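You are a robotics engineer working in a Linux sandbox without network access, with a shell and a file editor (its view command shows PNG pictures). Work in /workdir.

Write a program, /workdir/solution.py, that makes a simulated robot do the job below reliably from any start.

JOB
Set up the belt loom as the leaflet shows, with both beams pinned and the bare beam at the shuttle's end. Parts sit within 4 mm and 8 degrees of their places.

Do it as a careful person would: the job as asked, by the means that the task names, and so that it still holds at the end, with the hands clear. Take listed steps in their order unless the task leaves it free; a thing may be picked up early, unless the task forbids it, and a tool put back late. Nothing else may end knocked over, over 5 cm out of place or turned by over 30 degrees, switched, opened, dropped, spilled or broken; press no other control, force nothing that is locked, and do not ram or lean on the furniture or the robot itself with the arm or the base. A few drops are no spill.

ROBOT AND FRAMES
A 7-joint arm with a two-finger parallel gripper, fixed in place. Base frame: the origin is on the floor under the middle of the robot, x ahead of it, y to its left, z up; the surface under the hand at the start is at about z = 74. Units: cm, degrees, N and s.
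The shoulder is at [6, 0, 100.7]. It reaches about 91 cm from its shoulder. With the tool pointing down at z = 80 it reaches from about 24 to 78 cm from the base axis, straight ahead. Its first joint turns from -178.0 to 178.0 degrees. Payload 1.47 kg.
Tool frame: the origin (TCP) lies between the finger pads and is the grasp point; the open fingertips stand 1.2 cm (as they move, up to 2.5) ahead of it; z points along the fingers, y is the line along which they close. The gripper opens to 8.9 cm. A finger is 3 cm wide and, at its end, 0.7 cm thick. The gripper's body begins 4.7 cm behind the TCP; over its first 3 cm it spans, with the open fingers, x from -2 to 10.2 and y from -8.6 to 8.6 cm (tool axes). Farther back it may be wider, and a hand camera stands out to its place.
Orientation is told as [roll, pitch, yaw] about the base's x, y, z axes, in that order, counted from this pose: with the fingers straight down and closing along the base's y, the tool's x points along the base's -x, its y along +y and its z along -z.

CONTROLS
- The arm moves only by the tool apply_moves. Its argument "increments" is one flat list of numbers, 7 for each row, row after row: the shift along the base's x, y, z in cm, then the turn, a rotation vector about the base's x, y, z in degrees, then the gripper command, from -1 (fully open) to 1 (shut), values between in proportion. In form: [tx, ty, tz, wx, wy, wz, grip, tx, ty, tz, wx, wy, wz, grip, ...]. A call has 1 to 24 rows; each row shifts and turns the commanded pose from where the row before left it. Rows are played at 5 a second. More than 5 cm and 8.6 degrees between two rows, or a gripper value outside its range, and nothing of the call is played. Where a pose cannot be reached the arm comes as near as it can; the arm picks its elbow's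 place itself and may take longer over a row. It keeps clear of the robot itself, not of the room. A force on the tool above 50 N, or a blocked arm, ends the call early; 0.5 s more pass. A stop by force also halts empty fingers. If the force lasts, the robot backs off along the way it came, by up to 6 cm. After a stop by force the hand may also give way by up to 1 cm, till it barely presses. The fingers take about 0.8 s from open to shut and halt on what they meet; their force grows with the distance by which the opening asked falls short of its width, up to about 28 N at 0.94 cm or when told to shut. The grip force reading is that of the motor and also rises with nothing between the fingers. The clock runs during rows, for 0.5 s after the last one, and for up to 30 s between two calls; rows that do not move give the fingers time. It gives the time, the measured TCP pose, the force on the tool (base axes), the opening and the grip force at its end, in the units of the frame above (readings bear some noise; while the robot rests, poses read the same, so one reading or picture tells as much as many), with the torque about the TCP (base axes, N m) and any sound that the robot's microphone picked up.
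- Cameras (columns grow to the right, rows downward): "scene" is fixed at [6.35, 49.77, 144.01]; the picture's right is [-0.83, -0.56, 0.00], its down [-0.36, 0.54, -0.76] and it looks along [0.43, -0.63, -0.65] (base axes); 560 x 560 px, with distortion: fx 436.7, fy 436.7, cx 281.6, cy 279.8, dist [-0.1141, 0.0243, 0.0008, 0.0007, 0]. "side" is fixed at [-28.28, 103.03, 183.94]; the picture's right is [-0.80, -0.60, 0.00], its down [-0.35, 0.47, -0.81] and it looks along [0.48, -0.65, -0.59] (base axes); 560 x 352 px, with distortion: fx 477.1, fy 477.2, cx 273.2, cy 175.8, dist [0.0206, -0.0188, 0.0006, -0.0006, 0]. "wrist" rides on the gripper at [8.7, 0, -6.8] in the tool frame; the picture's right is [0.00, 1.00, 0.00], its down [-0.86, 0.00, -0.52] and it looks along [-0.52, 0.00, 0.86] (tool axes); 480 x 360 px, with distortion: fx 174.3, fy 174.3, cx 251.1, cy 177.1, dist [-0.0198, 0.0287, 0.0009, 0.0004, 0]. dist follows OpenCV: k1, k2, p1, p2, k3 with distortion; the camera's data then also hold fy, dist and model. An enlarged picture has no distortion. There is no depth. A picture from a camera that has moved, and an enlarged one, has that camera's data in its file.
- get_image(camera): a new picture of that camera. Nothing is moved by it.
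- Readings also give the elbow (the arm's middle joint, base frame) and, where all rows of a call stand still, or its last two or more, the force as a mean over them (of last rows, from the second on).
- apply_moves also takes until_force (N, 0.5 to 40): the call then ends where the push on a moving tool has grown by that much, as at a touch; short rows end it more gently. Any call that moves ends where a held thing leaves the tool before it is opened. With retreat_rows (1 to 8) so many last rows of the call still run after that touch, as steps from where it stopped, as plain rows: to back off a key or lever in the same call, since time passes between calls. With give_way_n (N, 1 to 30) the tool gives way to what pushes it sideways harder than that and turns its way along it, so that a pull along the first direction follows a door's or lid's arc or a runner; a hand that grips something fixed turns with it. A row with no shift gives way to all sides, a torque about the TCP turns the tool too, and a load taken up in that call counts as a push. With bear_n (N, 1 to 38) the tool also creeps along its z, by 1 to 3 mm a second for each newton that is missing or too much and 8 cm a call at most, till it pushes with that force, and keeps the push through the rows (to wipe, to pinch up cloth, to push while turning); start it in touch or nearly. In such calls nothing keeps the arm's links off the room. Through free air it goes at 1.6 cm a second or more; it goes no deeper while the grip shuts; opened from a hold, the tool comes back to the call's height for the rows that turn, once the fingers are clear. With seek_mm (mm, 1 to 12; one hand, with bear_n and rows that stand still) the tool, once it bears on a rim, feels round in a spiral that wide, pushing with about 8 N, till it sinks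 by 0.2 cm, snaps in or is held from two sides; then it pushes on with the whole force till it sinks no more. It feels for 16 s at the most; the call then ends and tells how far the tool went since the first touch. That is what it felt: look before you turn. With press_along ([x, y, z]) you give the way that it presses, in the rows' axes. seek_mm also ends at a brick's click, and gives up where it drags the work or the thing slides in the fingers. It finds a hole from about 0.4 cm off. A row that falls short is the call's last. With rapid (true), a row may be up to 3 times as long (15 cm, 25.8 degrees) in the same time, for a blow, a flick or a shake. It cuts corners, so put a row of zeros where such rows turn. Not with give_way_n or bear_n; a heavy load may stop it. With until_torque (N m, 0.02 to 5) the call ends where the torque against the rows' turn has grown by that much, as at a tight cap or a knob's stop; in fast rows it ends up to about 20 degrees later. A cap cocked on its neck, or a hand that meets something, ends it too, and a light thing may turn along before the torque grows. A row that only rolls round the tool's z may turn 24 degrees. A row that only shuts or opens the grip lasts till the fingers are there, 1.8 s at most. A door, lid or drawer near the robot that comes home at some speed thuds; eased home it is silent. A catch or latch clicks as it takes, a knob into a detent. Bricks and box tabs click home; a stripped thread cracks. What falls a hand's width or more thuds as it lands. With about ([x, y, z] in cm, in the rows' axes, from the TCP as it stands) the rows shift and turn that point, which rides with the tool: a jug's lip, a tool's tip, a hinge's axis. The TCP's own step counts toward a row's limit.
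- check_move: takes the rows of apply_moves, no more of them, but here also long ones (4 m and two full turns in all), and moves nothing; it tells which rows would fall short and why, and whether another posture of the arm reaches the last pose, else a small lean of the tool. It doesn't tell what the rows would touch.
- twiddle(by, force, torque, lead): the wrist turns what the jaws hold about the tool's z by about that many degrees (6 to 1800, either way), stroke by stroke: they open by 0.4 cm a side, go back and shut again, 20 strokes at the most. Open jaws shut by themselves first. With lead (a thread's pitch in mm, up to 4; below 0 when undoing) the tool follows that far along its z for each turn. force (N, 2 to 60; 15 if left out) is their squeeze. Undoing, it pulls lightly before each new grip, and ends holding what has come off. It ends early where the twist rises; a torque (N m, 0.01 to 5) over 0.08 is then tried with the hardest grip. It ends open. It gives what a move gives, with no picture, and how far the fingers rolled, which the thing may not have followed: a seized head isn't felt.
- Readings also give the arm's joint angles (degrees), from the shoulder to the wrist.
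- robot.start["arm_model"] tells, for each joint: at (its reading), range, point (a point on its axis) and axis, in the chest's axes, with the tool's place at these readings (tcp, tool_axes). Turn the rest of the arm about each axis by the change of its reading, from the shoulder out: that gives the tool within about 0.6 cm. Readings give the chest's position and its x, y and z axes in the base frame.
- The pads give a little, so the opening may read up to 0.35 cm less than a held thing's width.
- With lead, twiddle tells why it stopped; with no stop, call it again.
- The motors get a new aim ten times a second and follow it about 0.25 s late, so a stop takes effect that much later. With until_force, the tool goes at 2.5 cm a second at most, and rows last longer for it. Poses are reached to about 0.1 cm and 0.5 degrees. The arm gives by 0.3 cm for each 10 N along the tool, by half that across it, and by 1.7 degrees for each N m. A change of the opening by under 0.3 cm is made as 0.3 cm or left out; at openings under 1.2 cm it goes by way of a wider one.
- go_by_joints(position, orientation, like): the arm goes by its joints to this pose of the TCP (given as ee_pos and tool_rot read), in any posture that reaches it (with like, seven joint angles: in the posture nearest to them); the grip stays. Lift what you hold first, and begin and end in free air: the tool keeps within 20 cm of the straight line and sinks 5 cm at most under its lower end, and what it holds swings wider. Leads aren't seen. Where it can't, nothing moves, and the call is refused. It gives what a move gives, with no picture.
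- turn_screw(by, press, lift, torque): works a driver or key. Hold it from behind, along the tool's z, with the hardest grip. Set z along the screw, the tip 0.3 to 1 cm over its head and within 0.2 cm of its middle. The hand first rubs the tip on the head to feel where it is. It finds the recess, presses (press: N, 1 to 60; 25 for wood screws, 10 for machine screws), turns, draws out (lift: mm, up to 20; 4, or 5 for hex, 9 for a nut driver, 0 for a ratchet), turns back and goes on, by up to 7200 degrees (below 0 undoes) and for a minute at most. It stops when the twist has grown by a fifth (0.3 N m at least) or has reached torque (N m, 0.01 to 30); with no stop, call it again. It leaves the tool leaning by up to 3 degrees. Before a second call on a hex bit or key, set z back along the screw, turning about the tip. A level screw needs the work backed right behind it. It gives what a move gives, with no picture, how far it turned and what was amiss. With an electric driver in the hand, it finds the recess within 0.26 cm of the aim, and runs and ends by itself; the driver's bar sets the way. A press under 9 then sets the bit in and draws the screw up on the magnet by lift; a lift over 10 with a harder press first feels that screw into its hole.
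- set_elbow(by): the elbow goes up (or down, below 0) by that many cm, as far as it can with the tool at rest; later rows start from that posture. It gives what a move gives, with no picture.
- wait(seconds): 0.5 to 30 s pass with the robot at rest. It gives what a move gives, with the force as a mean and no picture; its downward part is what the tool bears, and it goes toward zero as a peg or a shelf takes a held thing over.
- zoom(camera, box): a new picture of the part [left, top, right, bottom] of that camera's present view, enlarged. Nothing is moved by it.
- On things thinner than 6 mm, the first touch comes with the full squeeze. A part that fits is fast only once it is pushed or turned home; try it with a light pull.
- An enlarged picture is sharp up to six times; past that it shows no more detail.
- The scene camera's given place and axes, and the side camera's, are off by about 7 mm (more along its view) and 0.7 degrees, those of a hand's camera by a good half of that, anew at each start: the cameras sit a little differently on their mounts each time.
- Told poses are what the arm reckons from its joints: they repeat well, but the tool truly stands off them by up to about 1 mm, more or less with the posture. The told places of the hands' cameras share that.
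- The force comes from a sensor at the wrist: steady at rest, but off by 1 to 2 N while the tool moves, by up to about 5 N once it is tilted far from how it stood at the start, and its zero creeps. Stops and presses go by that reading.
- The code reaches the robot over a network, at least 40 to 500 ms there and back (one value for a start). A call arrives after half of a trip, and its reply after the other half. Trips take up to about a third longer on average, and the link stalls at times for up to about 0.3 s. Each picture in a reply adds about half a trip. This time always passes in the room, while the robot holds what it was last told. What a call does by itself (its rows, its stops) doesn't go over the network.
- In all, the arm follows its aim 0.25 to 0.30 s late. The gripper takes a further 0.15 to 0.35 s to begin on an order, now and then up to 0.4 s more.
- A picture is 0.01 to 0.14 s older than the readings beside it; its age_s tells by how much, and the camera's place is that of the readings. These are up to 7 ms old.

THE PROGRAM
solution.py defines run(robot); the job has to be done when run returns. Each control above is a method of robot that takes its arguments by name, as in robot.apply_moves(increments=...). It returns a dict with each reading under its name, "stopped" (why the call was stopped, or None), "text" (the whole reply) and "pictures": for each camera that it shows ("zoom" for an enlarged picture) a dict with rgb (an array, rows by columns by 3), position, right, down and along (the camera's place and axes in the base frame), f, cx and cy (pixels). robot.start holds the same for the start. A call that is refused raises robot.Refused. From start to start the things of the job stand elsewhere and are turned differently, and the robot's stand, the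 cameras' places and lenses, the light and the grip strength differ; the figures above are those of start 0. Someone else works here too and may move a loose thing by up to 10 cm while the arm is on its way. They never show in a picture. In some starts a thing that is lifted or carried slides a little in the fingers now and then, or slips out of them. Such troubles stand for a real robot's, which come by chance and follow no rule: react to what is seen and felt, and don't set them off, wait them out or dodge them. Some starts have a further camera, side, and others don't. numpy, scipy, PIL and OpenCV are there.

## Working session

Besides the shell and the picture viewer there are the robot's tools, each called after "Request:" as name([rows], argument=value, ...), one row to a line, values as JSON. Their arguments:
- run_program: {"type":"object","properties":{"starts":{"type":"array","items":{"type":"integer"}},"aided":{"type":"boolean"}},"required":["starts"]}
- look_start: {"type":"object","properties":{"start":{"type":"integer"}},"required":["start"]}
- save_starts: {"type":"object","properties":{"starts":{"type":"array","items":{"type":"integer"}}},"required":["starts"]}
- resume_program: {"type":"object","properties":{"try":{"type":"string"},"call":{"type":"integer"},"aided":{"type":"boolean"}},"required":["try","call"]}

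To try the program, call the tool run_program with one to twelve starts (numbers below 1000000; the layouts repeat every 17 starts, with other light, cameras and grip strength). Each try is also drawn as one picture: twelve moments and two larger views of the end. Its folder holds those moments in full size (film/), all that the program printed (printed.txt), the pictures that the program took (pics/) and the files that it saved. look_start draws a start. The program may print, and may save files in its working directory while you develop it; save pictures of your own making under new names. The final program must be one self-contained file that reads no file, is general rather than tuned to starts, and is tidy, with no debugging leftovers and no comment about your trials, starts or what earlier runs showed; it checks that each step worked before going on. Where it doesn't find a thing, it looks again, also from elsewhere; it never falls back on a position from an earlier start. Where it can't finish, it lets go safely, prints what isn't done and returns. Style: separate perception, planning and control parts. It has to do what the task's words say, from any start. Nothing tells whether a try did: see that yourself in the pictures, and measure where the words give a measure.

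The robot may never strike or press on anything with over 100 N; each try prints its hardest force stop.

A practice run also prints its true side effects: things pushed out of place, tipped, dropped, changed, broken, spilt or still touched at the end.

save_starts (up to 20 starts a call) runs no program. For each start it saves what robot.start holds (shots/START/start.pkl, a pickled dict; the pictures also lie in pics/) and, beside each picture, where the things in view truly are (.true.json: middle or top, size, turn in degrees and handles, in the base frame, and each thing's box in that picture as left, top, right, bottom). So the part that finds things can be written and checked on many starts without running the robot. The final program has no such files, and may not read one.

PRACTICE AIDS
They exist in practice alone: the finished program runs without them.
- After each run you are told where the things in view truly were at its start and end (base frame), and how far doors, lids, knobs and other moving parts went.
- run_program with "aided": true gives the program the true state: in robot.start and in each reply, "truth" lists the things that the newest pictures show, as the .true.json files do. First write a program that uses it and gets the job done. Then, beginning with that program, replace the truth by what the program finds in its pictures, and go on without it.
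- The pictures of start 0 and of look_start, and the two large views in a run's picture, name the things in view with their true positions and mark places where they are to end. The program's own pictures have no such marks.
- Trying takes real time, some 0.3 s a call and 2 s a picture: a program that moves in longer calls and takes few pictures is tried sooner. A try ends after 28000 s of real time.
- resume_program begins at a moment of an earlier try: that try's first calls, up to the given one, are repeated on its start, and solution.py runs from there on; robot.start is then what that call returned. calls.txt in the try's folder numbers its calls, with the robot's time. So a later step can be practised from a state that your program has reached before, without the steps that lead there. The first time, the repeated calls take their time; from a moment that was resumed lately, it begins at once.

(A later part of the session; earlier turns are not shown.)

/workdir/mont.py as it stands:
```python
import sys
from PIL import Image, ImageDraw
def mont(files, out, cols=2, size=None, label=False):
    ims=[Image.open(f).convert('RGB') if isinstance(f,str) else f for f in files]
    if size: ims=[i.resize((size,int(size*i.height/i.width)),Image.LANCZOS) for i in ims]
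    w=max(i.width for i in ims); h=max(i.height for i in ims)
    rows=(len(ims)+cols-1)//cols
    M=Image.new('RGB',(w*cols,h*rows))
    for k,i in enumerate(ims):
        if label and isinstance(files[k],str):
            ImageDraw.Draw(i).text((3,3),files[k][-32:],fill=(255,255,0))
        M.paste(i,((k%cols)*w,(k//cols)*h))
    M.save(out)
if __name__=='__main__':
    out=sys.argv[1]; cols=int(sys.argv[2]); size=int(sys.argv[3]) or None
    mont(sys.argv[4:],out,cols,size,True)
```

Request:
run_program(starts=[1,19,20,24,26,27,30,31,32,33], aided=true)

```text
start 1: the program ran to its end; ended at 72 s after 50 calls; force stops 0; side effects: none; picture: runs/006_start1/film.png
truly, at the start (base frame, cm): loom base middle [45.0, -1.3, 75.3], turned -177.0 degrees; short post middle [42.5, 13.9, 77.8], turned 151.0 degrees; short post middle [60.3, 28.0, 77.8], turned -178.0 degrees; short post middle [39.1, 24.3, 77.8], turned -74.0 degrees; short post middle [50.0, 49.5, 77.8], turned 147.0 degrees; tall post middle [53.0, 30.0, 80.8], turned -99.0 degrees; tall post middle [52.0, 24.1, 80.8], turned -99.0 degrees; red warp beam middle [39.0, -15.3, 75.2], turned -95.0 degrees; bare beam middle [51.1, -21.9, 75.2], turned -81.0 degrees; heddle rod middle [60.1, -32.7, 77.9], turned -98.0 degrees; brass pin middle [56.5, -36.2, 78.9], turned -98.0 degrees; brass pin middle [62.5, -37.1, 78.9], turned -98.0 degrees; weaving shuttle middle [37.4, 41.0, 75.2], turned 40.0 degrees; post rack middle [50.0, 30.5, 75.3], turned -99.0 degrees; leaflet middle [77.6, 7.2, 87.3], turned -84.0 degrees
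truly, at the end (base frame, cm): loom base middle [45.0, -1.3, 75.3], turned -177.0 degrees; short post middle [42.5, 13.9, 77.8], turned 151.0 degrees; short post middle [60.3, 28.0, 77.8], turned -178.0 degrees; short post middle [39.1, 24.3, 77.8], turned -74.0 degrees; short post middle [50.0, 49.5, 77.8], turned 147.0 degrees; tall post middle [53.0, 30.0, 80.8], turned -99.0 degrees; tall post middle [52.0, 24.1, 80.8], turned -99.0 degrees; red warp beam middle [39.0, -15.3, 75.2], turned -95.0 degrees; bare beam middle [51.1, -21.9, 75.2], turned -81.0 degrees; heddle rod middle [60.1, -32.7, 77.9], turned -98.0 degrees; brass pin middle [56.5, -36.2, 78.9], turned -98.0 degrees; brass pin middle [62.5, -37.1, 78.9], turned -98.0 degrees; weaving shuttle middle [37.4, 41.0, 75.2], turned 40.0 degrees; leaflet middle [77.6, 7.2, 87.3], turned -84.0 degrees; post rack middle [50.0, 30.5, 75.3], turned -99.0 degrees; pin rack middle [59.9, -34.2, 75.8], turned -98.0 degrees
3, 106.06] [-0.1, 8.0, -179.7] F [0.1, 0.3, 0.2] T [-0.05, 0.02, 0.0] w 8.87 0.0 [0.1, 22.7, 54.1, 83.2, -24.9, 78.6, 54.9] None
[ 50.9   0.  106.1] t 19.2 [50.88, 0.0, 106.03] [-0.4, 8.0, -179.8] F [-0.6, 0.2, 0.1] T [-0.02, -0.09, -0.01] w 8.87 0.1 [-33.7, -14.5, 29.7, 116.7, 8.8, 68.2, -7.3] None
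[ 50.3 -37.5 106.1] t 23.1 [50.34, -37.33, 106.07] [0.2, 7.9, 179.7] F [0.2, 0.1, 0.1] T [0.0, 0.03, 0.0] w 8.87 0.1 [-51.8, 15.4, 11.7, 84.1, 2.0, 74.6, -40.8] None
[ 52.  -20.  109.2] t 27.7 [52.0, -20.2, 109.2] [0.2, -12.1, -89.9] F [0.0, 0.1, 0.0] T [0.0, 0.01, -0.02] w 8.87 0.0 [-41.1, 1.0, 22.9, 97.0, -12.1, 78.3, -106.2] None
[ 52.   15.  109.2] t 31.0 [51.93, 15.05, 109.14] [-0.1, -12.0, -90.1] F [0.7, 0.4, 0.8] T [-0.04, 0.1, -0.02] w 8.87 0.1 [-15.7, 6.8, 42.6, 90.0, -15.2, 90.6, -62.3] None
[ 45.3  42.7 109.2] t 34.0 [45.27, 42.67, 109.04] [-0.2, -12.0, -90.1] F [0.2, 0.2, -0.3] T [-0.02, 0.04, -0.01] w 8.87 0.0 [33.6, 43.1, 44.4, 39.8, -35.7, 114.9, -30.8] None
[0, 0, -1] [45.01, -0.01, 94.06] [0.3, -0.1, -159.9]
[0, 0, -1] [45.05, -0.14, 93.19] [0.3, -0.1, -159.9]
[0.03, 0, 0] [45.09, -0.03, 93.06] [0.3, -0.1, -159.9]
[0.03, 0, 0] [45.1, -0.04, 93.07] [0.3, -0.1, -159.9]
[0.03, 0, 0] [45.1, -0.04, 93.07] [0.3, -0.1, -159.9]
[-0.03, 0, 0] [45.1, -0.04, 93.07] [0.3, -0.1, -159.9]
[-0.03, 0, 0] [45.1, -0.04, 93.07] [0.3, -0.1, -159.9]
[-0.03, 0, 0] [45.01, 0.04, 93.08] [0.3, -0.1, -159.9]
[-0.03, 0, 0] [44.94, -0.06, 93.08] [0.3, -0.1, -159.9]
[0, 0, 0] [44.94, -0.06, 93.08] [0.3, -0.1, -159.9]
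[0, 0, 0] [44.94, -0.05, 93.08] [0.3, -0.1, -159.9]
[0, 0.03, 0] [44.94, -0.06, 93.08] [0.3, -0.1, -159.9]
[0, 0.03, 0] [45.0, 0.03, 93.09] [0.3, -0.1, -159.9]
[0, 0.03, 0] [45.0, 0.02, 93.09] [0.3, -0.1, -159.9]
[0, -0.03, 0] [45.0, 0.02, 93.09] [0.3, -0.1, -159.9]
[0, -0.03, 0] [45.0, 0.03, 93.09] [0.3, -0.1, -159.9]
[0, -0.03, 0] [44.95, -0.07, 93.07] [0.3, -0.1, -159.9]
[0, 0, -0.3] [45.0, -0.06, 92.76] [0.3, -0.1, -159.9]
[0, 0, -0.3] [45.02, -0.06, 92.46] [0.3, -0.1, -159.9]
[0, 0, -0.3] [44.96, -0.06, 92.13] [0.3, -0.2, -159.9]
[0.05, 0, -0.3] [44.97, -0.04, 91.85] [0.3, -0.1, -159.9]
[0, 0, -0.3] [45.02, -0.06, 91.54] [0.3, -0.1, -159.9]
[0, 0.05, -0.3] [45.07, 0.05, 91.33] [0.3, -0.1, -159.8]
[0, 0, -0.3] [45.04, 0.04, 90.96] [0.3, -0.1, -159.8]
[0, 0, 0.3] [44.99, 0.0, 91.3] [0.3, -0.1, -159.9]
[0, 0, 0.3] [44.99, 0.0, 91.58] [0.3, -0.1, -159.9]
[0, 0, -0.3] [45.0, 0.05, 91.23] [0.3, -0.2, -159.9]
[0, 0, -0.3] [45.02, 0.03, 90.94] [0.3, -0.1, -159.9]

start 19: the program ran to its end; ended at 28 s after 21 calls; force stops 0; side effects: none; picture: runs/006_start19/film.png
truly, at the start (base frame, cm): loom base middle [45.5, -11.7, 75.3], turned 5.0 degrees; short post middle [63.1, 3.2, 77.8], turned -31.0 degrees; short post middle [69.5, 4.9, 77.8], turned -35.0 degrees; short post middle [56.8, 35.3, 77.8], turned -62.0 degrees; short post middle [46.1, 34.4, 77.8], turned -129.0 degrees; tall post middle [60.5, 16.2, 80.8], turned -85.0 degrees; tall post middle [61.0, 10.2, 80.8], turned -85.0 degrees; red warp beam middle [50.0, -27.7, 75.2], turned 104.0 degrees; bare beam middle [51.2, -37.4, 75.2], turned -92.0 degrees; heddle rod middle [47.3, -46.0, 77.9], turned -75.0 degrees; brass pin middle [45.5, -50.7, 78.9], turned -75.0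 degrees; brass pin middle [51.3, -49.1, 78.9], turned -75.0 degrees; weaving shuttle middle [38.4, 15.3, 75.2], turned -4.0 degrees; post rack middle [57.5, 15.9, 75.3], turned -85.0 degrees
truly, at the end (base frame, cm): loom base middle [45.5, -11.7, 75.3], turned 5.0 degrees; short post middle [63.1, 3.2, 77.8], turned -31.0 degrees; short post middle [69.5, 4.9, 77.8], turned -35.0 degrees; short post middle [56.8, 35.3, 77.8], turned -62.0 degrees; short post middle [46.1, 34.4, 77.8], turned -129.0 degrees; tall post middle [60.5, 16.2, 80.8], turned -85.0 degrees; tall post middle [61.0, 10.2, 80.8], turned -85.0 degrees; red warp beam middle [50.0, -27.7, 75.2], turned 104.0 degrees; bare beam middle [51.2, -37.4, 75.2], turned -92.0 degrees; heddle rod middle [47.3, -46.0, 77.9], turned -75.0 degrees; brass pin middle [45.5, -50.7, 78.9], turned -75.0 degrees; brass pin middle [51.3, -49.1, 78.9], turned -75.0 degrees; weaving shuttle middle [38.4, 15.3, 75.2], turned -4.0 degrees; post rack middle [57.5, 15.9, 75.3], turned -85.0 degrees
[ 44.4 -43.4 109.2] t 5.5 [44.37, -43.5, 109.15] [0.2, -12.0, 89.7] F [-0.2, 0.0, 0.1] T [-0.01, -0.04, 0.0] w 8.89 0.0 [-56.2, 38.9, 9.8, 40.2, 1.9, 110.4, 42.7] None
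[ 52.  -17.  109.2] t 7.8 [52.03, -16.92, 109.14] [-0.3, -12.0, 90.3] F [-0.3, -0.3, 0.0] T [0.04, -0.05, 0.0] w 8.89 0.1 [-40.8, 6.8, 16.5, 88.4, 9.1, 89.8, 65.0] None
[ 52.   18.  109.2] t 10.2 [52.09, 17.98, 109.12] [0.2, -12.1, 90.0] F [0.1, 0.2, -0.3] T [-0.02, 0.0, 0.01] w 8.89 0.0 [-18.7, 0.2, 34.6, 97.8, 11.8, 79.1, 103.9] None
[ 50.3  37.5 106.1] t 13.4 [50.3, 37.5, 106.09] [-0.2, 8.2, -179.8] F [-0.1, 0.1, 0.0] T [-0.02, -0.02, -0.01] w 8.89 0.1 [4.7, 20.6, 47.4, 83.5, -21.6, 77.3, 53.1] None
[ 50.9   0.  106.1] t 15.9 [50.78, 0.03, 106.05] [-0.1, 7.9, -179.9] F [0.0, 0.3, 0.0] T [-0.05, 0.0, 0.0] w 8.89 0.1 [-26.5, -13.8, 23.6, 116.8, 6.5, 68.0, -5.4] None
[ 50.3 -37.5 106.1] t 18.5 [50.27, -37.59, 106.09] [0.1, 7.9, -180.0] F [0.5, 0.4, -0.3] T [-0.09, 0.07, -0.02] w 8.89 0.2 [-42.3, 15.5, -0.1, 83.6, 5.5, 75.0, -43.5] None
[ 52.  -20.  109.2] t 21.8 [51.89, -19.86, 109.14] [0.1, -12.1, -90.2] F [-0.1, 0.8, -0.3] T [-0.12, -0.03, -0.01] w 8.89 0.1 [-30.4, 0.6, 12.3, 97.4, -11.8, 78.3, -105.8] None
[ 52.   15.  109.2] t 25.1 [52.01, 14.95, 109.16] [-0.1, -11.8, -89.8] F [-0.1, 0.3, -0.1] T [-0.06, -0.01, 0.0] w 8.89 0.0 [-12.6, 6.4, 38.9, 90.1, -14.5, 90.3, -63.3] None
[ 45.3  42.7 109.2] t 28.1 [45.36, 42.62, 109.15] [0.1, -12.2, -90.4] F [-0.2, 0.4, -0.7] T [-0.07, -0.02, 0.0] w 8.89 0.1 [35.4, 42.2, 39.4, 39.6, -32.7, 114.3, -31.7] None

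start 20: the program ran to its end; ended at 30 s after 21 calls; force stops 0; side effects: none; picture: runs/006_start20/film.png
truly, at the start (base frame, cm): loom base middle [48.5, 3.0, 75.3], turned 11.0 degrees; short post middle [66.8, 26.1, 77.8], turned -36.0 degrees; short post middle [43.4, 19.0, 77.8], turned 66.0 degrees; short post middle [65.2, 18.8, 77.8], turned 15.0 degrees; short post middle [68.4, 43.3, 77.8], turned 37.0 degrees; tall post middle [59.1, 31.0, 80.8], turned -93.0 degrees; tall post middle [58.8, 25.0, 80.8], turned -93.0 degrees; red warp beam middle [55.5, -12.8, 75.2], turned -90.0 degrees; bare beam middle [60.4, -17.7, 75.2], turned -90.0 degrees; heddle rod middle [67.7, -32.0, 77.9], turned -107.0 degrees; brass pin middle [63.6, -34.9, 78.9], turned -107.0 degrees; brass pin middle [69.3, -36.7, 78.9], turned -107.0 degrees; weaving shuttle middle [40.0, 41.1, 75.2], turned 115.0 degrees; post rack middle [56.1, 31.2, 75.3], turned -93.0 degrees
truly, at the end (base frame, cm): loom base middle [48.5, 3.0, 75.3], turned 11.0 degrees; short post middle [66.8, 26.1, 77.8], turned -36.0 degrees; short post middle [43.4, 19.0, 77.8], turned 66.0 degrees; short post middle [65.2, 18.8, 77.8], turned 15.0 degrees; short post middle [68.4, 43.3, 77.8], turned 37.0 degrees; tall post middle [59.1, 31.0, 80.8], turned -93.0 degrees; tall post middle [58.8, 25.0, 80.8], turned -93.0 degrees; red warp beam middle [55.5, -12.8, 75.2], turned -90.0 degrees; bare beam middle [60.4, -17.7, 75.2], turned -90.0 degrees; heddle rod middle [67.7, -32.0, 77.9], turned -107.0 degrees; brass pin middle [63.6, -34.9, 78.9], turned -107.0 degrees; brass pin middle [69.3, -36.7, 78.9], turned -107.0 degrees; weaving shuttle middle [40.0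, 41.1, 75.2], turned 115.0 degrees; post rack middle [56.1, 31.2, 75.3], turned -93.0 degrees
[ 44.4 -43.4 109.2] t 5.4 [44.42, -43.48, 109.13] [0.1, -11.9, 90.0] F [0.2, -0.3, 0.0] T [0.01, 0.01, 0.0] w 8.88 0.0 [-56.2, 38.4, 9.9, 41.2, 1.9, 109.8, 42.5] None
[ 52.  -17.  109.2] t 7.9 [51.96, -17.01, 109.09] [0.1, -11.8, 89.9] F [-0.1, -0.4, 0.1] T [0.06, -0.02, 0.0] w 8.88 0.0 [-40.8, 6.9, 16.5, 88.4, 8.8, 89.9, 65.4] None
[ 52.   18.  109.2] t 10.4 [51.99, 18.09, 109.17] [0.0, -11.9, 90.0] F [0.4, -0.3, -0.4] T [0.05, 0.07, 0.02] w 8.88 0.1 [-18.6, -0.1, 34.7, 98.1, 11.7, 78.9, 104.1] None
[ 50.3  37.5 106.1] t 13.8 [50.3, 37.54, 106.14] [0.1, 7.6, -179.9] F [0.1, -0.5, -0.1] T [0.07, -0.01, 0.01] w 8.88 0.0 [5.3, 21.3, 47.2, 82.3, -21.8, 78.6, 53.2] None
[ 50.9   0.  106.1] t 17.3 [50.82, 0.08, 106.01] [-0.2, 7.9, -179.9] F [-0.1, -0.2, 0.1] T [0.02, -0.01, 0.01] w 8.88 0.0 [-27.4, -13.8, 24.4, 116.8, 6.8, 68.0, -5.4] None
[ 50.3 -37.5 106.1] t 20.0 [50.3, -37.51, 106.17] [-0.1, 8.0, -179.9] F [-0.2, 0.0, 0.3] T [-0.02, -0.03, -0.02] w 8.88 0.0 [-42.9, 15.5, 0.7, 83.4, 5.4, 75.2, -43.5] None
[ 52.  -20.  109.2] t 24.1 [52.0, -20.06, 109.11] [0.2, -12.1, -90.2] F [-0.3, 0.4, -0.3] T [-0.07, -0.05, -0.01] w 8.88 0.0 [-31.1, 1.0, 12.9, 97.1, -12.0, 78.2, -105.9] None
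[ 52.   15.  109.2] t 26.6 [52.03, 15.0, 109.22] [0.3, -12.1, -90.2] F [-0.2, 0.5, -0.1] T [-0.09, -0.04, 0.01] w 8.88 0.1 [-7.2, 5.8, 33.2, 90.2, -14.2, 90.0, -63.3] None
[ 45.3  42.7 109.2] t 29.3 [45.16, 42.81, 109.1] [-0.2, -11.7, -89.6] F [-0.6, 0.6, -0.4] T [-0.11, -0.08, 0.01] w 8.88 0.1 [36.0, 41.2, 36.4, 40.8, -29.9, 113.0, -32.9] None

start 24: the program ran to its end; ended at 30 s after 21 calls; force stops 0; side effects: none; picture: runs/006_start24/film.png
truly, at the start (base frame, cm): loom base middle [50.3, -9.5, 75.3], turned -91.0 degrees; short post middle [60.1, 13.9, 77.8], turned -123.0 degrees; short post middle [25.1, -1.6, 77.8], turned -161.0 degrees; short post middle [30.9, -0.6, 77.8], turned 23.0 degrees; short post middle [61.5, 24.0, 77.8], turned -54.0 degrees; tall post middle [51.2, 22.9, 80.8], turned -100.0 degrees; tall post middle [50.1, 17.0, 80.8], turned -100.0 degrees; red warp beam middle [42.6, -31.6, 75.2], turned -97.0 degrees; bare beam middle [45.5, -39.2, 75.2], turned -99.0 degrees; heddle rod middle [58.8, -47.7, 77.9], turned -101.0 degrees; brass pin middle [55.1, -51.0, 78.9], turned -101.0 degrees; brass pin middle [61.0, -52.2, 78.9], turned -101.0 degrees; weaving shuttle middle [33.6, 22.0, 75.2], turned -123.0 degrees; leaflet middle [76.6, -6.8, 87.3], turned -83.0 degrees; post rack middle [48.2, 23.5, 75.3], turned -100.0 degrees
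truly, at the end (base frame, cm): loom base middle [50.3, -9.5, 75.3], turned -91.0 degrees; short post middle [60.1, 13.9, 77.8], turned -123.0 degrees; short post middle [25.1, -1.6, 77.8], turned -161.0 degrees; short post middle [30.9, -0.6, 77.8], turned 23.0 degrees; short post middle [61.5, 24.0, 77.8], turned -54.0 degrees; tall post middle [51.2, 22.9, 80.8], turned -100.0 degrees; tall post middle [50.1, 17.0, 80.8], turned -100.0 degrees; red warp beam middle [42.6, -31.6, 75.2], turned -97.0 degrees; bare beam middle [45.5, -39.2, 75.2], turned -99.0 degrees; heddle rod middle [58.8, -47.7, 77.9], turned -101.0 degrees; brass pin middle [55.1, -51.0, 78.9], turned -101.0 degrees; brass pin middle [61.0, -52.2, 78.9], turned -101.0 degrees; weaving shuttle middle [33.6, 22.0, 75.2], turned -123.0 degrees; post rack middle [48.2, 23.5, 75.3], turned -100.0 degrees
[ 44.4 -43.4 109.2] t 3.9 [44.43, -43.44, 109.14] [0.2, -12.0, 90.1] F [-0.3, 0.1, -0.7] T [0.0, -0.04, -0.02] w 8.9 0.0 [-58.0, 38.9, 14.1, 40.6, -0.7, 110.2, 43.5] None
[ 52.  -17.  109.2] t 6.9 [52.03, -16.95, 109.13] [-0.2, -11.9, 89.9] F [0.0, -0.6, -1.0] T [0.1, 0.0, 0.0] w 8.9 0.0 [-44.6, 7.0, 20.7, 88.5, 8.5, 89.7, 65.8] None
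[ 52.   18.  109.2] t 9.7 [52.0, 17.93, 109.12] [-0.2, -12.0, 89.8] F [0.0, -0.4, -0.6] T [0.05, -0.01, 0.0] w 8.9 0.0 [-22.6, -0.4, 38.4, 98.4, 12.0, 78.6, 103.9] None
[ 50.3  37.5 106.1] t 13.4 [50.3, 37.53, 106.01] [0.4, 7.9, -179.7] F [0.2, 0.2, -0.7] T [-0.04, 0.04, 0.0] w 8.9 0.0 [1.0, 23.4, 53.8, 82.3, -25.6, 79.6, 55.3] None
[ 50.9   0.  106.1] t 16.5 [50.79, -0.01, 106.1] [-0.3, 8.1, 179.8] F [0.4, -0.3, -0.7] T [0.05, 0.07, 0.01] w 8.9 0.1 [-34.1, -14.8, 30.0, 116.9, 8.8, 68.2, -7.0] None
[ 50.3 -37.5 106.1] t 19.5 [50.33, -37.49, 106.13] [0.0, 8.0, -179.9] F [0.6, -0.6, -0.4] T [0.06, 0.08, 0.02] w 8.9 0.1 [-51.9, 15.8, 11.5, 83.6, 2.2, 75.0, -41.4] None
[ 52.  -20.  109.2] t 23.1 [52.0, -19.9, 109.11] [0.0, -12.5, -89.8] F [0.1, 0.1, -0.4] T [-0.02, -0.01, 0.0] w 8.9 0.0 [-40.8, 0.9, 23.0, 97.3, -12.5, 78.3, -105.8] None
[ 52.   15.  109.2] t 26.7 [51.97, 14.85, 109.23] [0.2, -11.7, -90.1] F [0.4, -0.3, -0.6] T [0.03, 0.05, -0.01] w 8.9 0.0 [-15.9, 6.2, 42.2, 90.6, -14.7, 90.0, -63.0] None
[ 45.3  42.7 109.2] t 29.4 [45.21, 42.83, 109.07] [0.0, -12.1, -90.1] F [-0.2, -0.1, -0.2] T [0.02, -0.04, 0.01] w 8.9 0.1 [34.1, 43.4, 44.4, 39.2, -36.1, 115.1, -30.7] None

start 26: the program ran to its end; ended at 27 s after 21 calls; force stops 0; side effects: none; picture: runs/006_start26/film.png
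truly, at the start (base frame, cm): loom base middle [45.4, -10.6, 75.3], turned 160.0 degrees; short post middle [67.5, 25.5, 77.8], turned 132.0 degrees; short post middle [48.8, 35.1, 77.8], turned -150.0 degrees; short post middle [62.7, 31.9, 75.1], turned -16.0 degrees; short post middle [67.4, 12.2, 77.8], turned -125.0 degrees; tall post middle [58.1, 17.1, 80.8], turned -82.0 degrees; tall post middle [58.9, 11.2, 80.8], turned -82.0 degrees; red warp beam middle [41.2, -29.6, 75.2], turned 86.0 degrees; bare beam middle [48.1, -37.2, 75.2], turned -92.0 degrees; heddle rod middle [50.5, -47.4, 77.9], turned -58.0 degrees; brass pin middle [50.0, -52.4, 78.9], turned -58.0 degrees; brass pin middle [55.1, -49.2, 78.9], turned -58.0 degrees; weaving shuttle middle [38.7, 19.8, 75.2], turned 48.0 degrees; pin rack middle [51.2, -48.7, 75.8], turned -58.0 degrees
truly, at the end (base frame, cm): loom base middle [45.4, -10.6, 75.3], turned 160.0 degrees; short post middle [67.5, 25.5, 77.8], turned 132.0 degrees; short post middle [48.8, 35.1, 77.8], turned -150.0 degrees; short post middle [62.7, 31.9, 75.1], turned -16.0 degrees; short post middle [67.4, 12.2, 77.8], turned -125.0 degrees; tall post middle [58.1, 17.1, 80.8], turned -82.0 degrees; tall post middle [58.9, 11.2, 80.8], turned -82.0 degrees; red warp beam middle [41.2, -29.6, 75.2], turned 86.0 degrees; bare beam middle [48.1, -37.2, 75.2], turned -92.0 degrees; heddle rod middle [50.5, -47.4, 77.9], turned -58.0 degrees; brass pin middle [50.0, -52.4, 78.9], turned -58.0 degrees; brass pin middle [55.1, -49.2, 78.9], turned -58.0 degrees; weaving shuttle middle [38.7, 19.8, 75.2], turned 48.0 degrees; post rack middle [55.1, 16.7, 75.3], turned -82.0 degrees
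[ 44.4 -43.4 109.2] t 3.4 [44.43, -43.45, 109.16] [0.1, -11.8, 90.0] F [0.4, 0.5, -0.4] T [-0.06, 0.05, 0.02] w 8.88 0.0 [-56.5, 38.3, 10.5, 41.3, 1.5, 109.7, 42.7] None
[ 52.  -17.  109.2] t 6.0 [51.98, -16.99, 109.19] [0.0, -12.2, 89.8] F [0.2, 0.4, 0.1] T [-0.06, 0.03, 0.02] w 8.88 0.1 [-41.4, 7.1, 17.0, 88.1, 9.1, 90.2, 65.4] None
[ 52.   18.  109.2] t 8.5 [51.98, 17.97, 109.13] [0.0, -12.1, 90.2] F [0.4, 0.3, 0.2] T [-0.03, 0.05, 0.02] w 8.88 0.1 [-19.2, -0.2, 35.1, 98.1, 11.9, 79.0, 103.7] None
[ 50.3  37.5 106.1] t 11.7 [50.31, 37.57, 106.05] [-0.1, 8.0, -179.9] F [0.2, -0.1, 0.4] T [0.01, 0.03, 0.01] w 8.88 0.1 [0.5, 23.1, 54.0, 82.8, -25.1, 78.8, 55.3] None
[ 50.9   0.  106.1] t 14.4 [50.81, -0.02, 106.04] [-0.4, 8.0, 179.9] F [-0.4, 0.0, 0.4] T [-0.01, -0.04, 0.01] w 8.88 0.2 [-33.4, -14.6, 29.4, 116.9, 8.7, 68.2, -6.9] None
[ 50.3 -37.5 106.1] t 17.9 [50.35, -37.37, 106.07] [0.3, 8.0, -179.9] F [0.1, 0.2, -0.3] T [-0.03, 0.02, 0.01] w 8.88 0.0 [-51.8, 15.3, 11.5, 84.4, 2.0, 74.4, -41.2] None
[ 52.  -20.  109.2] t 21.9 [52.03, -20.11, 109.11] [-0.1, -11.8, -90.2] F [-0.2, -0.3, 0.0] T [0.04, -0.03, 0.01] w 8.88 0.1 [-40.9, 1.4, 22.8, 96.5, -12.0, 78.8, -105.9] None
[ 52.   15.  109.2] t 24.4 [52.0, 14.95, 109.25] [0.1, -12.2, -89.9] F [-0.1, 0.1, 0.2] T [-0.03, -0.03, 0.02] w 8.88 0.1 [-20.8, 7.3, 48.4, 90.0, -16.4, 90.8, -61.9] None
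[ 45.3  42.7 109.2] t 26.8 [45.21, 42.87, 109.06] [0.1, -12.2, -89.7] F [-0.5, 0.4, -0.5] T [-0.06, -0.06, 0.02] w 8.88 0.0 [34.3, 43.5, 44.4, 39.1, -36.4, 115.2, -31.2] None

start 27: the program ran to its end; ended at 32 s after 21 calls; force stops 0; side effects: none; picture: runs/006_start27/film.png
truly, at the start (base frame, cm): loom base middle [41.8, 3.9, 75.3], turned -157.0 degrees; short post middle [47.0, 44.6, 75.2], turned 89.0 degrees; short post middle [59.2, 31.9, 77.8], turned -111.0 degrees; short post middle [60.5, 22.9, 77.8], turned 121.0 degrees; short post middle [70.8, 34.2, 77.8], turned -88.0 degrees; tall post middle [52.1, 30.3, 80.8], turned -85.0 degrees; tall post middle [52.6, 24.3, 80.8], turned -85.0 degrees; red warp beam middle [37.0, -20.4, 75.2], turned -110.0 degrees; bare beam middle [48.0, -27.5, 75.2], turned -90.0 degrees; heddle rod middle [42.5, -37.7, 77.9], turned -123.0 degrees; brass pin middle [37.8, -39.5, 78.9], turned -123.0 degrees; brass pin middle [42.8, -42.7, 78.9], turned -123.0 degrees; weaving shuttle middle [31.3, 27.4, 75.2], turned 21.0 degrees; post rack middle [49.1, 30.1, 75.3], turned -85.0 degrees
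truly, at the end (base frame, cm): loom base middle [41.8, 3.9, 75.3], turned -157.0 degrees; short post middle [47.0, 44.6, 75.2], turned 89.0 degrees; short post middle [59.2, 31.9, 77.8], turned -111.0 degrees; short post middle [60.5, 22.9, 77.8], turned 121.0 degrees; short post middle [70.8, 34.2, 77.8], turned -88.0 degrees; tall post middle [52.1, 30.3, 80.8], turned -85.0 degrees; tall post middle [52.6, 24.3, 80.8], turned -85.0 degrees; red warp beam middle [37.0, -20.4, 75.2], turned -110.0 degrees; bare beam middle [48.0, -27.5, 75.2], turned -90.0 degrees; heddle rod middle [42.5, -37.7, 77.9], turned -123.0 degrees; brass pin middle [37.8, -39.5, 78.9], turned -123.0 degrees; brass pin middle [42.8, -42.7, 78.9], turned -123.0 degrees; weaving shuttle middle [31.3, 27.4, 75.2], turned 21.0 degrees; post rack middle [49.1, 30.1, 75.3], turned -85.0 degrees
[ 44.4 -43.4 109.2] t 5.3 [44.42, -43.46, 109.2] [-0.1, -12.1, 90.2] F [0.0, -0.2, 0.0] T [0.02, 0.01, 0.0] w 8.87 0.0 [-56.9, 38.6, 11.2, 40.9, 1.3, 110.0, 42.6] None
[ 52.  -17.  109.2] t 8.1 [51.95, -17.1, 109.04] [0.0, -11.9, 89.7] F [0.0, -0.5, 0.1] T [0.05, 0.0, -0.01] w 8.87 0.1 [-42.1, 7.0, 17.8, 88.5, 8.8, 89.8, 65.5] None
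[ 52.   18.  109.2] t 10.8 [52.13, 18.17, 109.19] [0.0, -11.7, 89.7] F [0.3, -0.5, 0.1] T [0.06, 0.02, 0.0] w 8.87 0.0 [-19.6, 0.3, 36.0, 97.6, 11.3, 78.9, 104.8] None
[ 50.3  37.5 106.1] t 14.2 [50.17, 37.44, 106.09] [0.0, 7.7, -179.6] F [0.2, -0.3, -0.1] T [0.04, 0.01, 0.0] w 8.87 0.1 [0.3, 22.9, 54.1, 82.9, -24.8, 79.0, 54.8] None
[ 50.9   0.  106.1] t 17.1 [50.87, 0.01, 105.98] [-0.1, 8.2, 180.0] F [0.0, 0.2, 0.0] T [-0.02, 0.0, 0.0] w 8.87 0.0 [-33.4, -14.7, 29.6, 117.0, 8.5, 67.8, -6.8] None
[ 50.3 -37.5 106.1] t 20.8 [50.28, -37.44, 106.13] [0.3, 7.8, -180.0] F [-0.1, 0.0, -0.1] T [0.0, -0.01, 0.0] w 8.87 0.0 [-52.2, 15.5, 12.1, 84.0, 1.7, 74.7, -41.1] None
[ 52.  -20.  109.2] t 25.0 [51.85, -20.23, 109.13] [0.0, -12.0, -89.8] F [-0.1, -0.2, -0.1] T [0.01, -0.01, 0.0] w 8.87 0.1 [-41.6, 0.9, 23.3, 97.2, -12.0, 78.3, -106.5] None
[ 52.   15.  109.2] t 27.7 [52.03, 15.07, 109.12] [0.0, -12.0, -90.1] F [-0.1, -0.3, -0.1] T [0.06, -0.03, 0.0] w 8.87 0.0 [-15.9, 7.0, 43.0, 89.9, -15.5, 90.5, -62.2] None
[ 45.3  42.7 109.2] t 30.9 [45.29, 42.66, 109.3] [0.0, -11.9, -90.0] F [-0.1, 0.0, 0.0] T [-0.01, -0.02, 0.0] w 8.87 0.1 [33.9, 43.1, 44.4, 39.3, -36.0, 115.2, -31.0] None

start 30: the program ran to its end; ended at 34 s after 21 calls; force stops 0; side effects: none; picture: runs/006_start30/film.png
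truly, at the start (base frame, cm): loom base middle [49.7, -8.0, 75.3], turned -24.0 degrees; short post middle [35.5, 13.4, 77.8], turned 45.0 degrees; short post middle [77.6, 24.7, 77.8], turned -98.0 degrees; short post middle [69.0, 12.5, 77.8], turned 52.0 degrees; short post middle [57.8, 34.0, 77.8], turned 44.0 degrees; tall post middle [61.1, 18.9, 80.8], turned -88.0 degrees; tall post middle [61.4, 12.9, 80.8], turned -88.0 degrees; red warp beam middle [55.4, -30.0, 75.2], turned -91.0 degrees; bare beam middle [59.0, -39.1, 75.2], turned -94.0 degrees; heddle rod middle [48.6, -48.1, 77.9], turned -96.0 degrees; brass pin middle [45.2, -51.8, 78.9], turned -96.0 degrees; brass pin middle [51.2, -52.4, 78.9], turned -96.0 degrees; weaving shuttle middle [44.7, 27.0, 75.2], turned -155.0 degrees; post rack middle [58.1, 18.7, 75.3], turned -88.0 degrees
truly, at the end (base frame, cm): loom base middle [49.7, -8.0, 75.3], turned -24.0 degrees; short post middle [35.5, 13.4, 77.8], turned 45.0 degrees; short post middle [77.6, 24.7, 77.8], turned -98.0 degrees; short post middle [69.0, 12.5, 77.8], turned 52.0 degrees; short post middle [57.8, 34.0, 77.8], turned 44.0 degrees; tall post middle [61.1, 18.9, 80.8], turned -88.0 degrees; tall post middle [61.4, 12.9, 80.8], turned -88.0 degrees; red warp beam middle [55.4, -30.0, 75.2], turned -91.0 degrees; bare beam middle [59.0, -39.1, 75.2], turned -94.0 degrees; heddle rod middle [48.6, -48.1, 77.9], turned -96.0 degrees; brass pin middle [45.2, -51.8, 78.9], turned -96.0 degrees; brass pin middle [51.2, -52.4, 78.9], turned -96.0 degrees; weaving shuttle middle [44.7, 27.0, 75.2], turned -155.0 degrees; post rack middle [58.1, 18.7, 75.3], turned -88.0 degrees
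[ 44.4 -43.4 109.2] t 5.5 [44.45, -43.48, 109.16] [-0.1, -12.1, 89.9] F [-0.2, -0.2, -0.2] T [0.05, -0.04, -0.01] w 8.88 0.0 [-57.0, 38.6, 11.4, 40.9, 1.2, 109.9, 43.0] None
[ 52.  -17.  109.2] t 8.7 [51.95, -16.99, 109.08] [0.1, -11.9, 89.9] F [-0.9, -0.3, 0.0] T [0.03, -0.13, -0.03] w 8.88 0.1 [-42.1, 7.0, 18.0, 88.3, 8.6, 90.0, 65.5] None
[ 52.   18.  109.2] t 11.6 [52.04, 18.03, 109.24] [0.1, -11.8, 90.0] F [0.1, -0.4, 0.1] T [0.06, 0.0, 0.01] w 8.88 0.1 [-19.8, 0.2, 35.9, 97.7, 11.5, 79.2, 104.2] None
[ 50.3  37.5 106.1] t 15.5 [50.25, 37.49, 105.95] [0.2, 7.6, -179.6] F [-0.4, 0.1, 0.0] T [-0.02, -0.06, 0.0] w 8.88 0.1 [0.6, 23.4, 54.0, 82.5, -25.2, 79.4, 55.0] None
[ 50.9   0.  106.1] t 18.7 [50.86, -0.19, 106.08] [-0.3, 8.0, 179.9] F [0.5, -0.3, 0.2] T [0.03, 0.09, 0.0] w 8.88 0.0 [-34.1, -14.6, 29.8, 116.7, 8.8, 68.2, -7.2] None
[ 50.3 -37.5 106.1] t 21.9 [50.29, -37.45, 106.17] [-0.1, 8.3, -180.0] F [0.0, -0.3, 0.4] T [0.05, 0.0, 0.01] w 8.88 0.2 [-52.4, 15.5, 12.1, 84.0, 2.4, 74.6, -41.5] None
[ 52.  -20.  109.2] t 25.6 [51.97, -19.93, 109.05] [0.2, -12.1, -90.0] F [0.1, -0.4, 0.3] T [0.07, 0.02, 0.0] w 8.88 0.2 [-41.3, 0.8, 23.3, 97.4, -12.0, 78.1, -106.0] None
[ 52.   15.  109.2] t 28.7 [51.91, 15.12, 109.17] [0.1, -12.1, -90.0] F [-0.6, 0.2, 0.4] T [-0.01, -0.05, 0.02] w 8.88 0.1 [-16.0, 6.6, 43.0, 90.3, -15.3, 90.4, -62.3] None
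[ 45.3  42.7 109.2] t 32.4 [45.37, 42.45, 109.22] [0.0, -12.0, -90.1] F [-0.2, 0.0, 0.3] T [0.01, -0.03, 0.01] w 8.88 0.0 [33.0, 42.6, 44.8, 40.6, -35.8, 114.6, -30.8] None

start 31: the program ran to its end; ended at 26 s after 21 calls; force stops 0; side effects: none; picture: runs/006_start31/film.png
truly, at the start (base frame, cm): loom base middle [46.7, -1.3, 75.3], turned -173.0 degrees; short post middle [54.1, 50.9, 77.8], turned -77.0 degrees; short post middle [31.4, 19.8, 77.8], turned -159.0 degrees; short post middle [45.6, 17.3, 75.2], turned 26.0 degrees; short post middle [34.6, 34.6, 77.8], turned -13.0 degrees; tall post middle [60.8, 24.7, 80.8], turned -87.0 degrees; tall post middle [61.0, 18.7, 80.8], turned -87.0 degrees; red warp beam middle [46.8, -17.6, 75.2], turned -94.0 degrees; bare beam middle [46.6, -23.3, 75.2], turned -86.0 degrees; heddle rod middle [49.2, -33.8, 77.9], turned -122.0 degrees; brass pin middle [44.5, -35.6, 78.9], turned -122.0 degrees; brass pin middle [49.7, -38.8, 78.9], turned -122.0 degrees; weaving shuttle middle [42.2, 21.7, 75.2], turned -87.0 degrees; post rack middle [57.8, 24.6, 75.3], turned -87.0 degrees
truly, at the end (base frame, cm): loom base middle [46.7, -1.3, 75.3], turned -173.0 degrees; short post middle [54.1, 50.9, 77.8], turned -77.0 degrees; short post middle [31.4, 19.8, 77.8], turned -159.0 degrees; short post middle [45.6, 17.3, 75.2], turned 26.0 degrees; short post middle [34.6, 34.6, 77.8], turned -13.0 degrees; tall post middle [60.8, 24.7, 80.8], turned -87.0 degrees; tall post middle [61.0, 18.7, 80.8], turned -87.0 degrees; red warp beam middle [46.8, -17.6, 75.2], turned -94.0 degrees; bare beam middle [46.6, -23.3, 75.2], turned -86.0 degrees; heddle rod middle [49.2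, -33.8, 77.9], turned -122.0 degrees; brass pin middle [44.5, -35.6, 78.9], turned -122.0 degrees; brass pin middle [49.7, -38.8, 78.9], turned -122.0 degrees; weaving shuttle middle [42.2, 21.7, 75.2], turned -87.0 degrees; post rack middle [57.8, 24.6, 75.3], turned -87.0 degrees
[ 44.4 -43.4 109.2] t 5.3 [44.37, -43.52, 109.17] [-0.3, -12.0, 90.2] F [-0.4, -0.1, -0.1] T [0.02, -0.04, -0.02] w 8.88 0.1 [-56.6, 38.2, 10.2, 41.4, 2.0, 109.6, 42.3] None
[ 52.  -17.  109.2] t 7.6 [52.01, -16.92, 109.16] [0.2, -11.9, 89.6] F [-0.3, -0.1, 0.4] T [0.01, -0.03, -0.01] w 8.88 0.1 [-40.9, 7.2, 16.8, 88.0, 8.7, 90.2, 65.9] None
[ 52.   18.  109.2] t 10.0 [52.11, 17.98, 109.17] [0.3, -11.9, 89.9] F [-0.5, -0.2, -0.2] T [0.05, -0.06, -0.01] w 8.88 0.0 [-18.6, 0.4, 34.7, 97.5, 11.5, 79.3, 104.3] None
[ 50.3  37.5 106.1] t 13.2 [50.31, 37.5, 106.06] [0.0, 7.9, -179.8] F [-0.1, 0.0, 0.0] T [0.01, 0.0, 0.01] w 8.88 0.1 [5.0, 21.0, 47.2, 82.9, -21.7, 78.0, 53.1] None
[ 50.9   0.  106.1] t 15.8 [50.81, -0.03, 106.04] [-0.2, 8.0, -179.9] F [-0.1, 0.4, -0.2] T [-0.07, 0.0, -0.01] w 8.88 0.1 [-27.0, -13.9, 23.9, 116.9, 6.8, 68.0, -5.6] None
[ 50.3 -37.5 106.1] t 18.4 [50.31, -37.46, 106.08] [-0.1, 7.9, -179.8] F [0.1, 0.3, 0.4] T [-0.06, 0.04, -0.02] w 8.88 0.1 [-42.5, 15.5, 0.2, 83.6, 5.6, 75.2, -43.6] None
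[ 52.  -20.  109.2] t 21.6 [51.91, -19.94, 109.1] [0.4, -12.1, -90.1] F [0.4, -0.1, -0.2] T [-0.01, 0.08, -0.01] w 8.88 0.0 [-30.6, 0.5, 12.4, 97.7, -11.8, 77.9, -106.0] None
[ 52.   15.  109.2] t 24.0 [52.01, 15.1, 109.26] [-0.2, -12.1, -90.2] F [0.1, 0.2, -0.3] T [-0.02, 0.02, 0.01] w 8.88 0.0 [-13.2, 7.0, 40.0, 89.5, -15.1, 90.9, -62.4] None
[ 45.3  42.7 109.2] t 26.1 [45.31, 42.6, 109.19] [0.3, -11.8, -89.9] F [0.6, 0.3, 0.0] T [-0.02, 0.1, -0.01] w 8.88 0.1 [34.0, 41.2, 40.5, 41.9, -32.6, 113.1, -31.7] None

start 32: the program ran to its end; ended at 28 s after 21 calls; force stops 0; side effects: none; picture: runs/006_start32/film.png
truly, at the start (base frame, cm): loom base middle [43.7, 10.0, 75.3], turned 29.0 degrees; short post middle [33.1, 34.6, 77.8], turned -4.0 degrees; short post middle [60.9, 30.2, 77.8], turned -31.0 degrees; short post middle [27.3, 34.5, 77.8], turned 91.0 degrees; short post middle [38.8, 45.9, 77.8], turned -137.0 degrees; tall post middle [53.9, 37.7, 80.8], turned -90.0 degrees; tall post middle [53.9, 31.7, 80.8], turned -90.0 degrees; red warp beam middle [51.6, -11.3, 75.2], turned -80.0 degrees; bare beam middle [48.2, -17.8, 75.2], turned -87.0 degrees; heddle rod middle [42.9, -26.0, 77.9], turned -100.0 degrees; brass pin middle [39.3, -29.4, 78.9], turned -100.0 degrees; brass pin middle [45.2, -30.4, 78.9], turned -100.0 degrees; weaving shuttle middle [40.4, 36.4, 75.2], turned -3.0 degrees; post rack middle [50.9, 37.7, 75.3], turned -90.0 degrees; leaflet middle [75.1, 5.7, 87.3], turned -93.0 degrees
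truly, at the end (base frame, cm): loom base middle [43.7, 10.0, 75.3], turned 29.0 degrees; short post middle [33.1, 34.6, 77.8], turned -4.0 degrees; short post middle [60.9, 30.2, 77.8], turned -31.0 degrees; short post middle [27.3, 34.5, 77.8], turned 91.0 degrees; short post middle [38.8, 45.9, 77.8], turned -137.0 degrees; tall post middle [53.9, 37.7, 80.8], turned -90.0 degrees; tall post middle [53.9, 31.7, 80.8], turned -90.0 degrees; red warp beam middle [51.6, -11.3, 75.2], turned -80.0 degrees; bare beam middle [48.2, -17.8, 75.2], turned -87.0 degrees; heddle rod middle [42.9, -26.0, 77.9], turned -100.0 degrees; brass pin middle [39.3, -29.4, 78.9], turned -100.0 degrees; brass pin middle [45.2, -30.4, 78.9], turned -100.0 degrees; weaving shuttle middle [40.4, 36.4, 75.2], turned -3.0 degrees; post rack middle [50.9, 37.7, 75.3], turned -90.0 degrees
[ 44.4 -43.4 109.2] t 5.7 [44.45, -43.41, 109.16] [-0.1, -11.9, 90.1] F [0.2, 0.2, 0.3] T [-0.03, 0.03, 0.0] w 8.88 0.1 [-55.5, 37.9, 8.1, 41.9, 3.1, 109.4, 41.9] None
[ 52.  -17.  109.2] t 8.2 [51.97, -17.07, 109.16] [0.1, -11.9, 90.0] F [-0.2, 0.3, 0.2] T [-0.05, -0.02, -0.02] w 8.88 0.1 [-42.6, 7.2, 18.5, 88.1, 8.5, 90.1, 65.5] None
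[ 52.   18.  109.2] t 10.6 [52.03, 18.0, 109.2] [0.0, -12.0, 90.0] F [0.1, 0.5, 0.4] T [-0.08, -0.01, -0.01] w 8.88 0.0 [-20.4, 0.0, 36.4, 97.9, 11.7, 79.0, 104.0] None
[ 50.3  37.5 106.1] t 13.9 [50.16, 37.43, 106.08] [-0.1, 7.6, -179.9] F [-0.2, -0.4, 0.1] T [0.04, -0.02, -0.01] w 8.88 0.1 [-0.8, 23.4, 55.7, 82.9, -25.6, 79.3, 55.6] None
[ 50.9   0.  106.1] t 16.6 [50.9, 0.0, 106.0] [-0.2, 8.0, -180.0] F [0.0, 0.2, 0.2] T [-0.03, 0.0, -0.02] w 8.88 0.1 [-35.5, -14.7, 31.4, 116.7, 9.0, 68.2, -7.3] None
[ 50.3 -37.5 106.1] t 19.2 [50.29, -37.51, 106.15] [0.2, 8.4, -179.9] F [0.0, 0.1, 0.4] T [-0.02, -0.01, 0.0] w 8.88 0.0 [-49.0, 15.2, 7.9, 84.2, 3.5, 74.3, -42.3] None
[ 52.  -20.  109.2] t 22.4 [51.95, -19.94, 109.11] [0.0, -12.2, -90.2] F [-0.3, -0.1, -0.3] T [0.0, -0.05, 0.02] w 8.88 0.1 [-37.4, 0.9, 19.5, 97.2, -12.2, 78.4, -105.6] None
[ 52.   15.  109.2] t 24.9 [52.03, 15.03, 109.18] [0.1, -12.1, -90.4] F [0.0, 0.2, -0.1] T [-0.02, 0.0, 0.01] w 8.88 0.1 [-20.0, 7.4, 47.6, 89.9, -16.2, 90.8, -61.5] None
[ 45.3  42.7 109.2] t 28.0 [45.35, 42.56, 109.28] [0.0, -12.0, -89.6] F [0.2, -0.2, -0.2] T [0.03, 0.02, 0.01] w 8.88 0.0 [33.7, 42.9, 44.2, 39.6, -35.8, 115.0, -31.5] None

start 33: the program ran to its end; ended at 29 s after 21 calls; force stops 0; side effects: none; picture: runs/006_start33/film.png
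truly, at the start (base frame, cm): loom base middle [57.6, -0.4, 75.3], turned -82.0 degrees; short post middle [50.3, 42.3, 77.8], turned -51.0 degrees; short post middle [72.7, -4.2, 77.8], turned -108.0 degrees; short post middle [74.1, 17.5, 77.8], turned 67.0 degrees; short post middle [76.7, 27.7, 77.8], turned 172.0 degrees; tall post middle [63.4, 28.8, 80.8], turned -91.0 degrees; tall post middle [63.3, 22.8, 80.8], turned -91.0 degrees; red warp beam middle [62.1, -22.1, 75.2], turned -91.0 degrees; bare beam middle [55.9, -27.8, 75.2], turned -84.0 degrees; heddle rod middle [54.1, -36.4, 77.9], turned -80.0 degrees; brass pin middle [51.9, -40.9, 78.9], turned -80.0 degrees; brass pin middle [57.7, -39.8, 78.9], turned -80.0 degrees; weaving shuttle middle [41.6, 22.9, 75.2], turned 117.0 degrees; pin rack middle [54.3, -37.9, 75.8], turned -80.0 degrees
truly, at the end (base frame, cm): loom base middle [57.6, -0.4, 75.3], turned -82.0 degrees; short post middle [50.3, 42.3, 77.8], turned -51.0 degrees; short post middle [72.7, -4.2, 77.8], turned -108.0 degrees; short post middle [74.1, 17.5, 77.8], turned 67.0 degrees; short post middle [76.7, 27.7, 77.8], turned 172.0 degrees; tall post middle [63.4, 28.8, 80.8], turned -91.0 degrees; tall post middle [63.3, 22.8, 80.8], turned -91.0 degrees; red warp beam middle [62.1, -22.1, 75.2], turned -91.0 degrees; bare beam middle [55.9, -27.8, 75.2], turned -84.0 degrees; heddle rod middle [54.1, -36.4, 77.9], turned -80.0 degrees; brass pin middle [51.9, -40.9, 78.9], turned -80.0 degrees; brass pin middle [57.7, -39.8, 78.9], turned -80.0 degrees; weaving shuttle middle [41.6, 22.9, 75.2], turned 117.0 degrees; post rack middle [60.4, 28.9, 75.3], turned -91.0 degrees
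[ 44.4 -43.4 109.2] t 4.0 [44.41, -43.47, 109.15] [-0.1, -12.0, 89.9] F [0.0, 0.3, 0.1] T [-0.05, -0.01, -0.01] w 8.87 0.1 [-55.7, 38.1, 8.4, 41.5, 3.0, 109.6, 42.2] None
[ 52.  -17.  109.2] t 6.9 [51.95, -17.04, 109.17] [0.0, -11.8, 90.0] F [-0.4, 0.1, -0.2] T [-0.03, -0.07, -0.01] w 8.87 0.1 [-42.6, 7.0, 18.5, 88.3, 8.6, 90.0, 65.5] None
[ 52.   18.  109.2] t 9.5 [52.09, 18.12, 109.16] [0.0, -11.9, 90.1] F [-0.3, 0.1, 0.0] T [0.0, -0.04, -0.01] w 8.87 0.0 [-20.3, 0.1, 36.5, 97.9, 11.6, 78.9, 104.2] None
[ 50.3  37.5 106.1] t 13.1 [50.32, 37.37, 106.04] [0.3, 7.8, 179.9] F [0.6, 0.2, 0.4] T [-0.03, 0.08, 0.0] w 8.87 0.0 [0.9, 23.1, 53.5, 82.5, -25.1, 79.4, 55.3] None
[ 50.9   0.  106.1] t 16.0 [50.76, 0.08, 106.04] [-0.3, 7.8, -179.7] F [0.0, 0.6, -0.1] T [-0.08, 0.0, -0.01] w 8.87 0.1 [-36.0, -15.0, 31.7, 116.7, 9.4, 68.6, -7.8] None
[ 50.3 -37.5 106.1] t 18.8 [50.26, -37.61, 105.99] [0.1, 7.9, 179.9] F [-0.2, -0.3, 0.3] T [0.02, -0.04, 0.0] w 8.87 0.0 [-49.4, 15.6, 8.5, 83.8, 3.0, 74.7, -41.9] None
[ 52.  -20.  109.2] t 22.3 [52.09, -19.91, 109.2] [0.1, -11.9, -89.8] F [0.2, 0.1, -0.3] T [-0.03, 0.01, 0.0] w 8.87 0.0 [-38.1, 1.1, 20.2, 96.8, -11.9, 78.6, -106.1] None
[ 52.   15.  109.2] t 25.0 [52.03, 15.08, 109.07] [0.0, -12.0, -90.5] F [0.2, 0.2, -0.4] T [-0.02, 0.01, -0.01] w 8.87 0.0 [-21.3, 7.6, 49.0, 90.0, -16.4, 90.7, -61.1] None
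[ 45.3  42.7 109.2] t 28.2 [45.29, 42.46, 109.26] [0.0, -11.8, -89.7] F [0.0, 0.2, -0.1] T [-0.04, 0.0, 0.0] w 8.87 0.0 [32.5, 42.3, 45.2, 41.3, -35.7, 114.3, -30.9] None
```

```bash
cd /workdir
python3 - <<'EOF'
import pickle,numpy as np,cv2
from PIL import Image
from mont import mont
d=pickle.load(open('runs/006_start31/d3.pkl','rb'))
mont([Image.fromarray(s['pic']['rgb']).resize((400,300)) for s in d],'/tmp/a.png',4)
EOF
```

```text
(no output)
```

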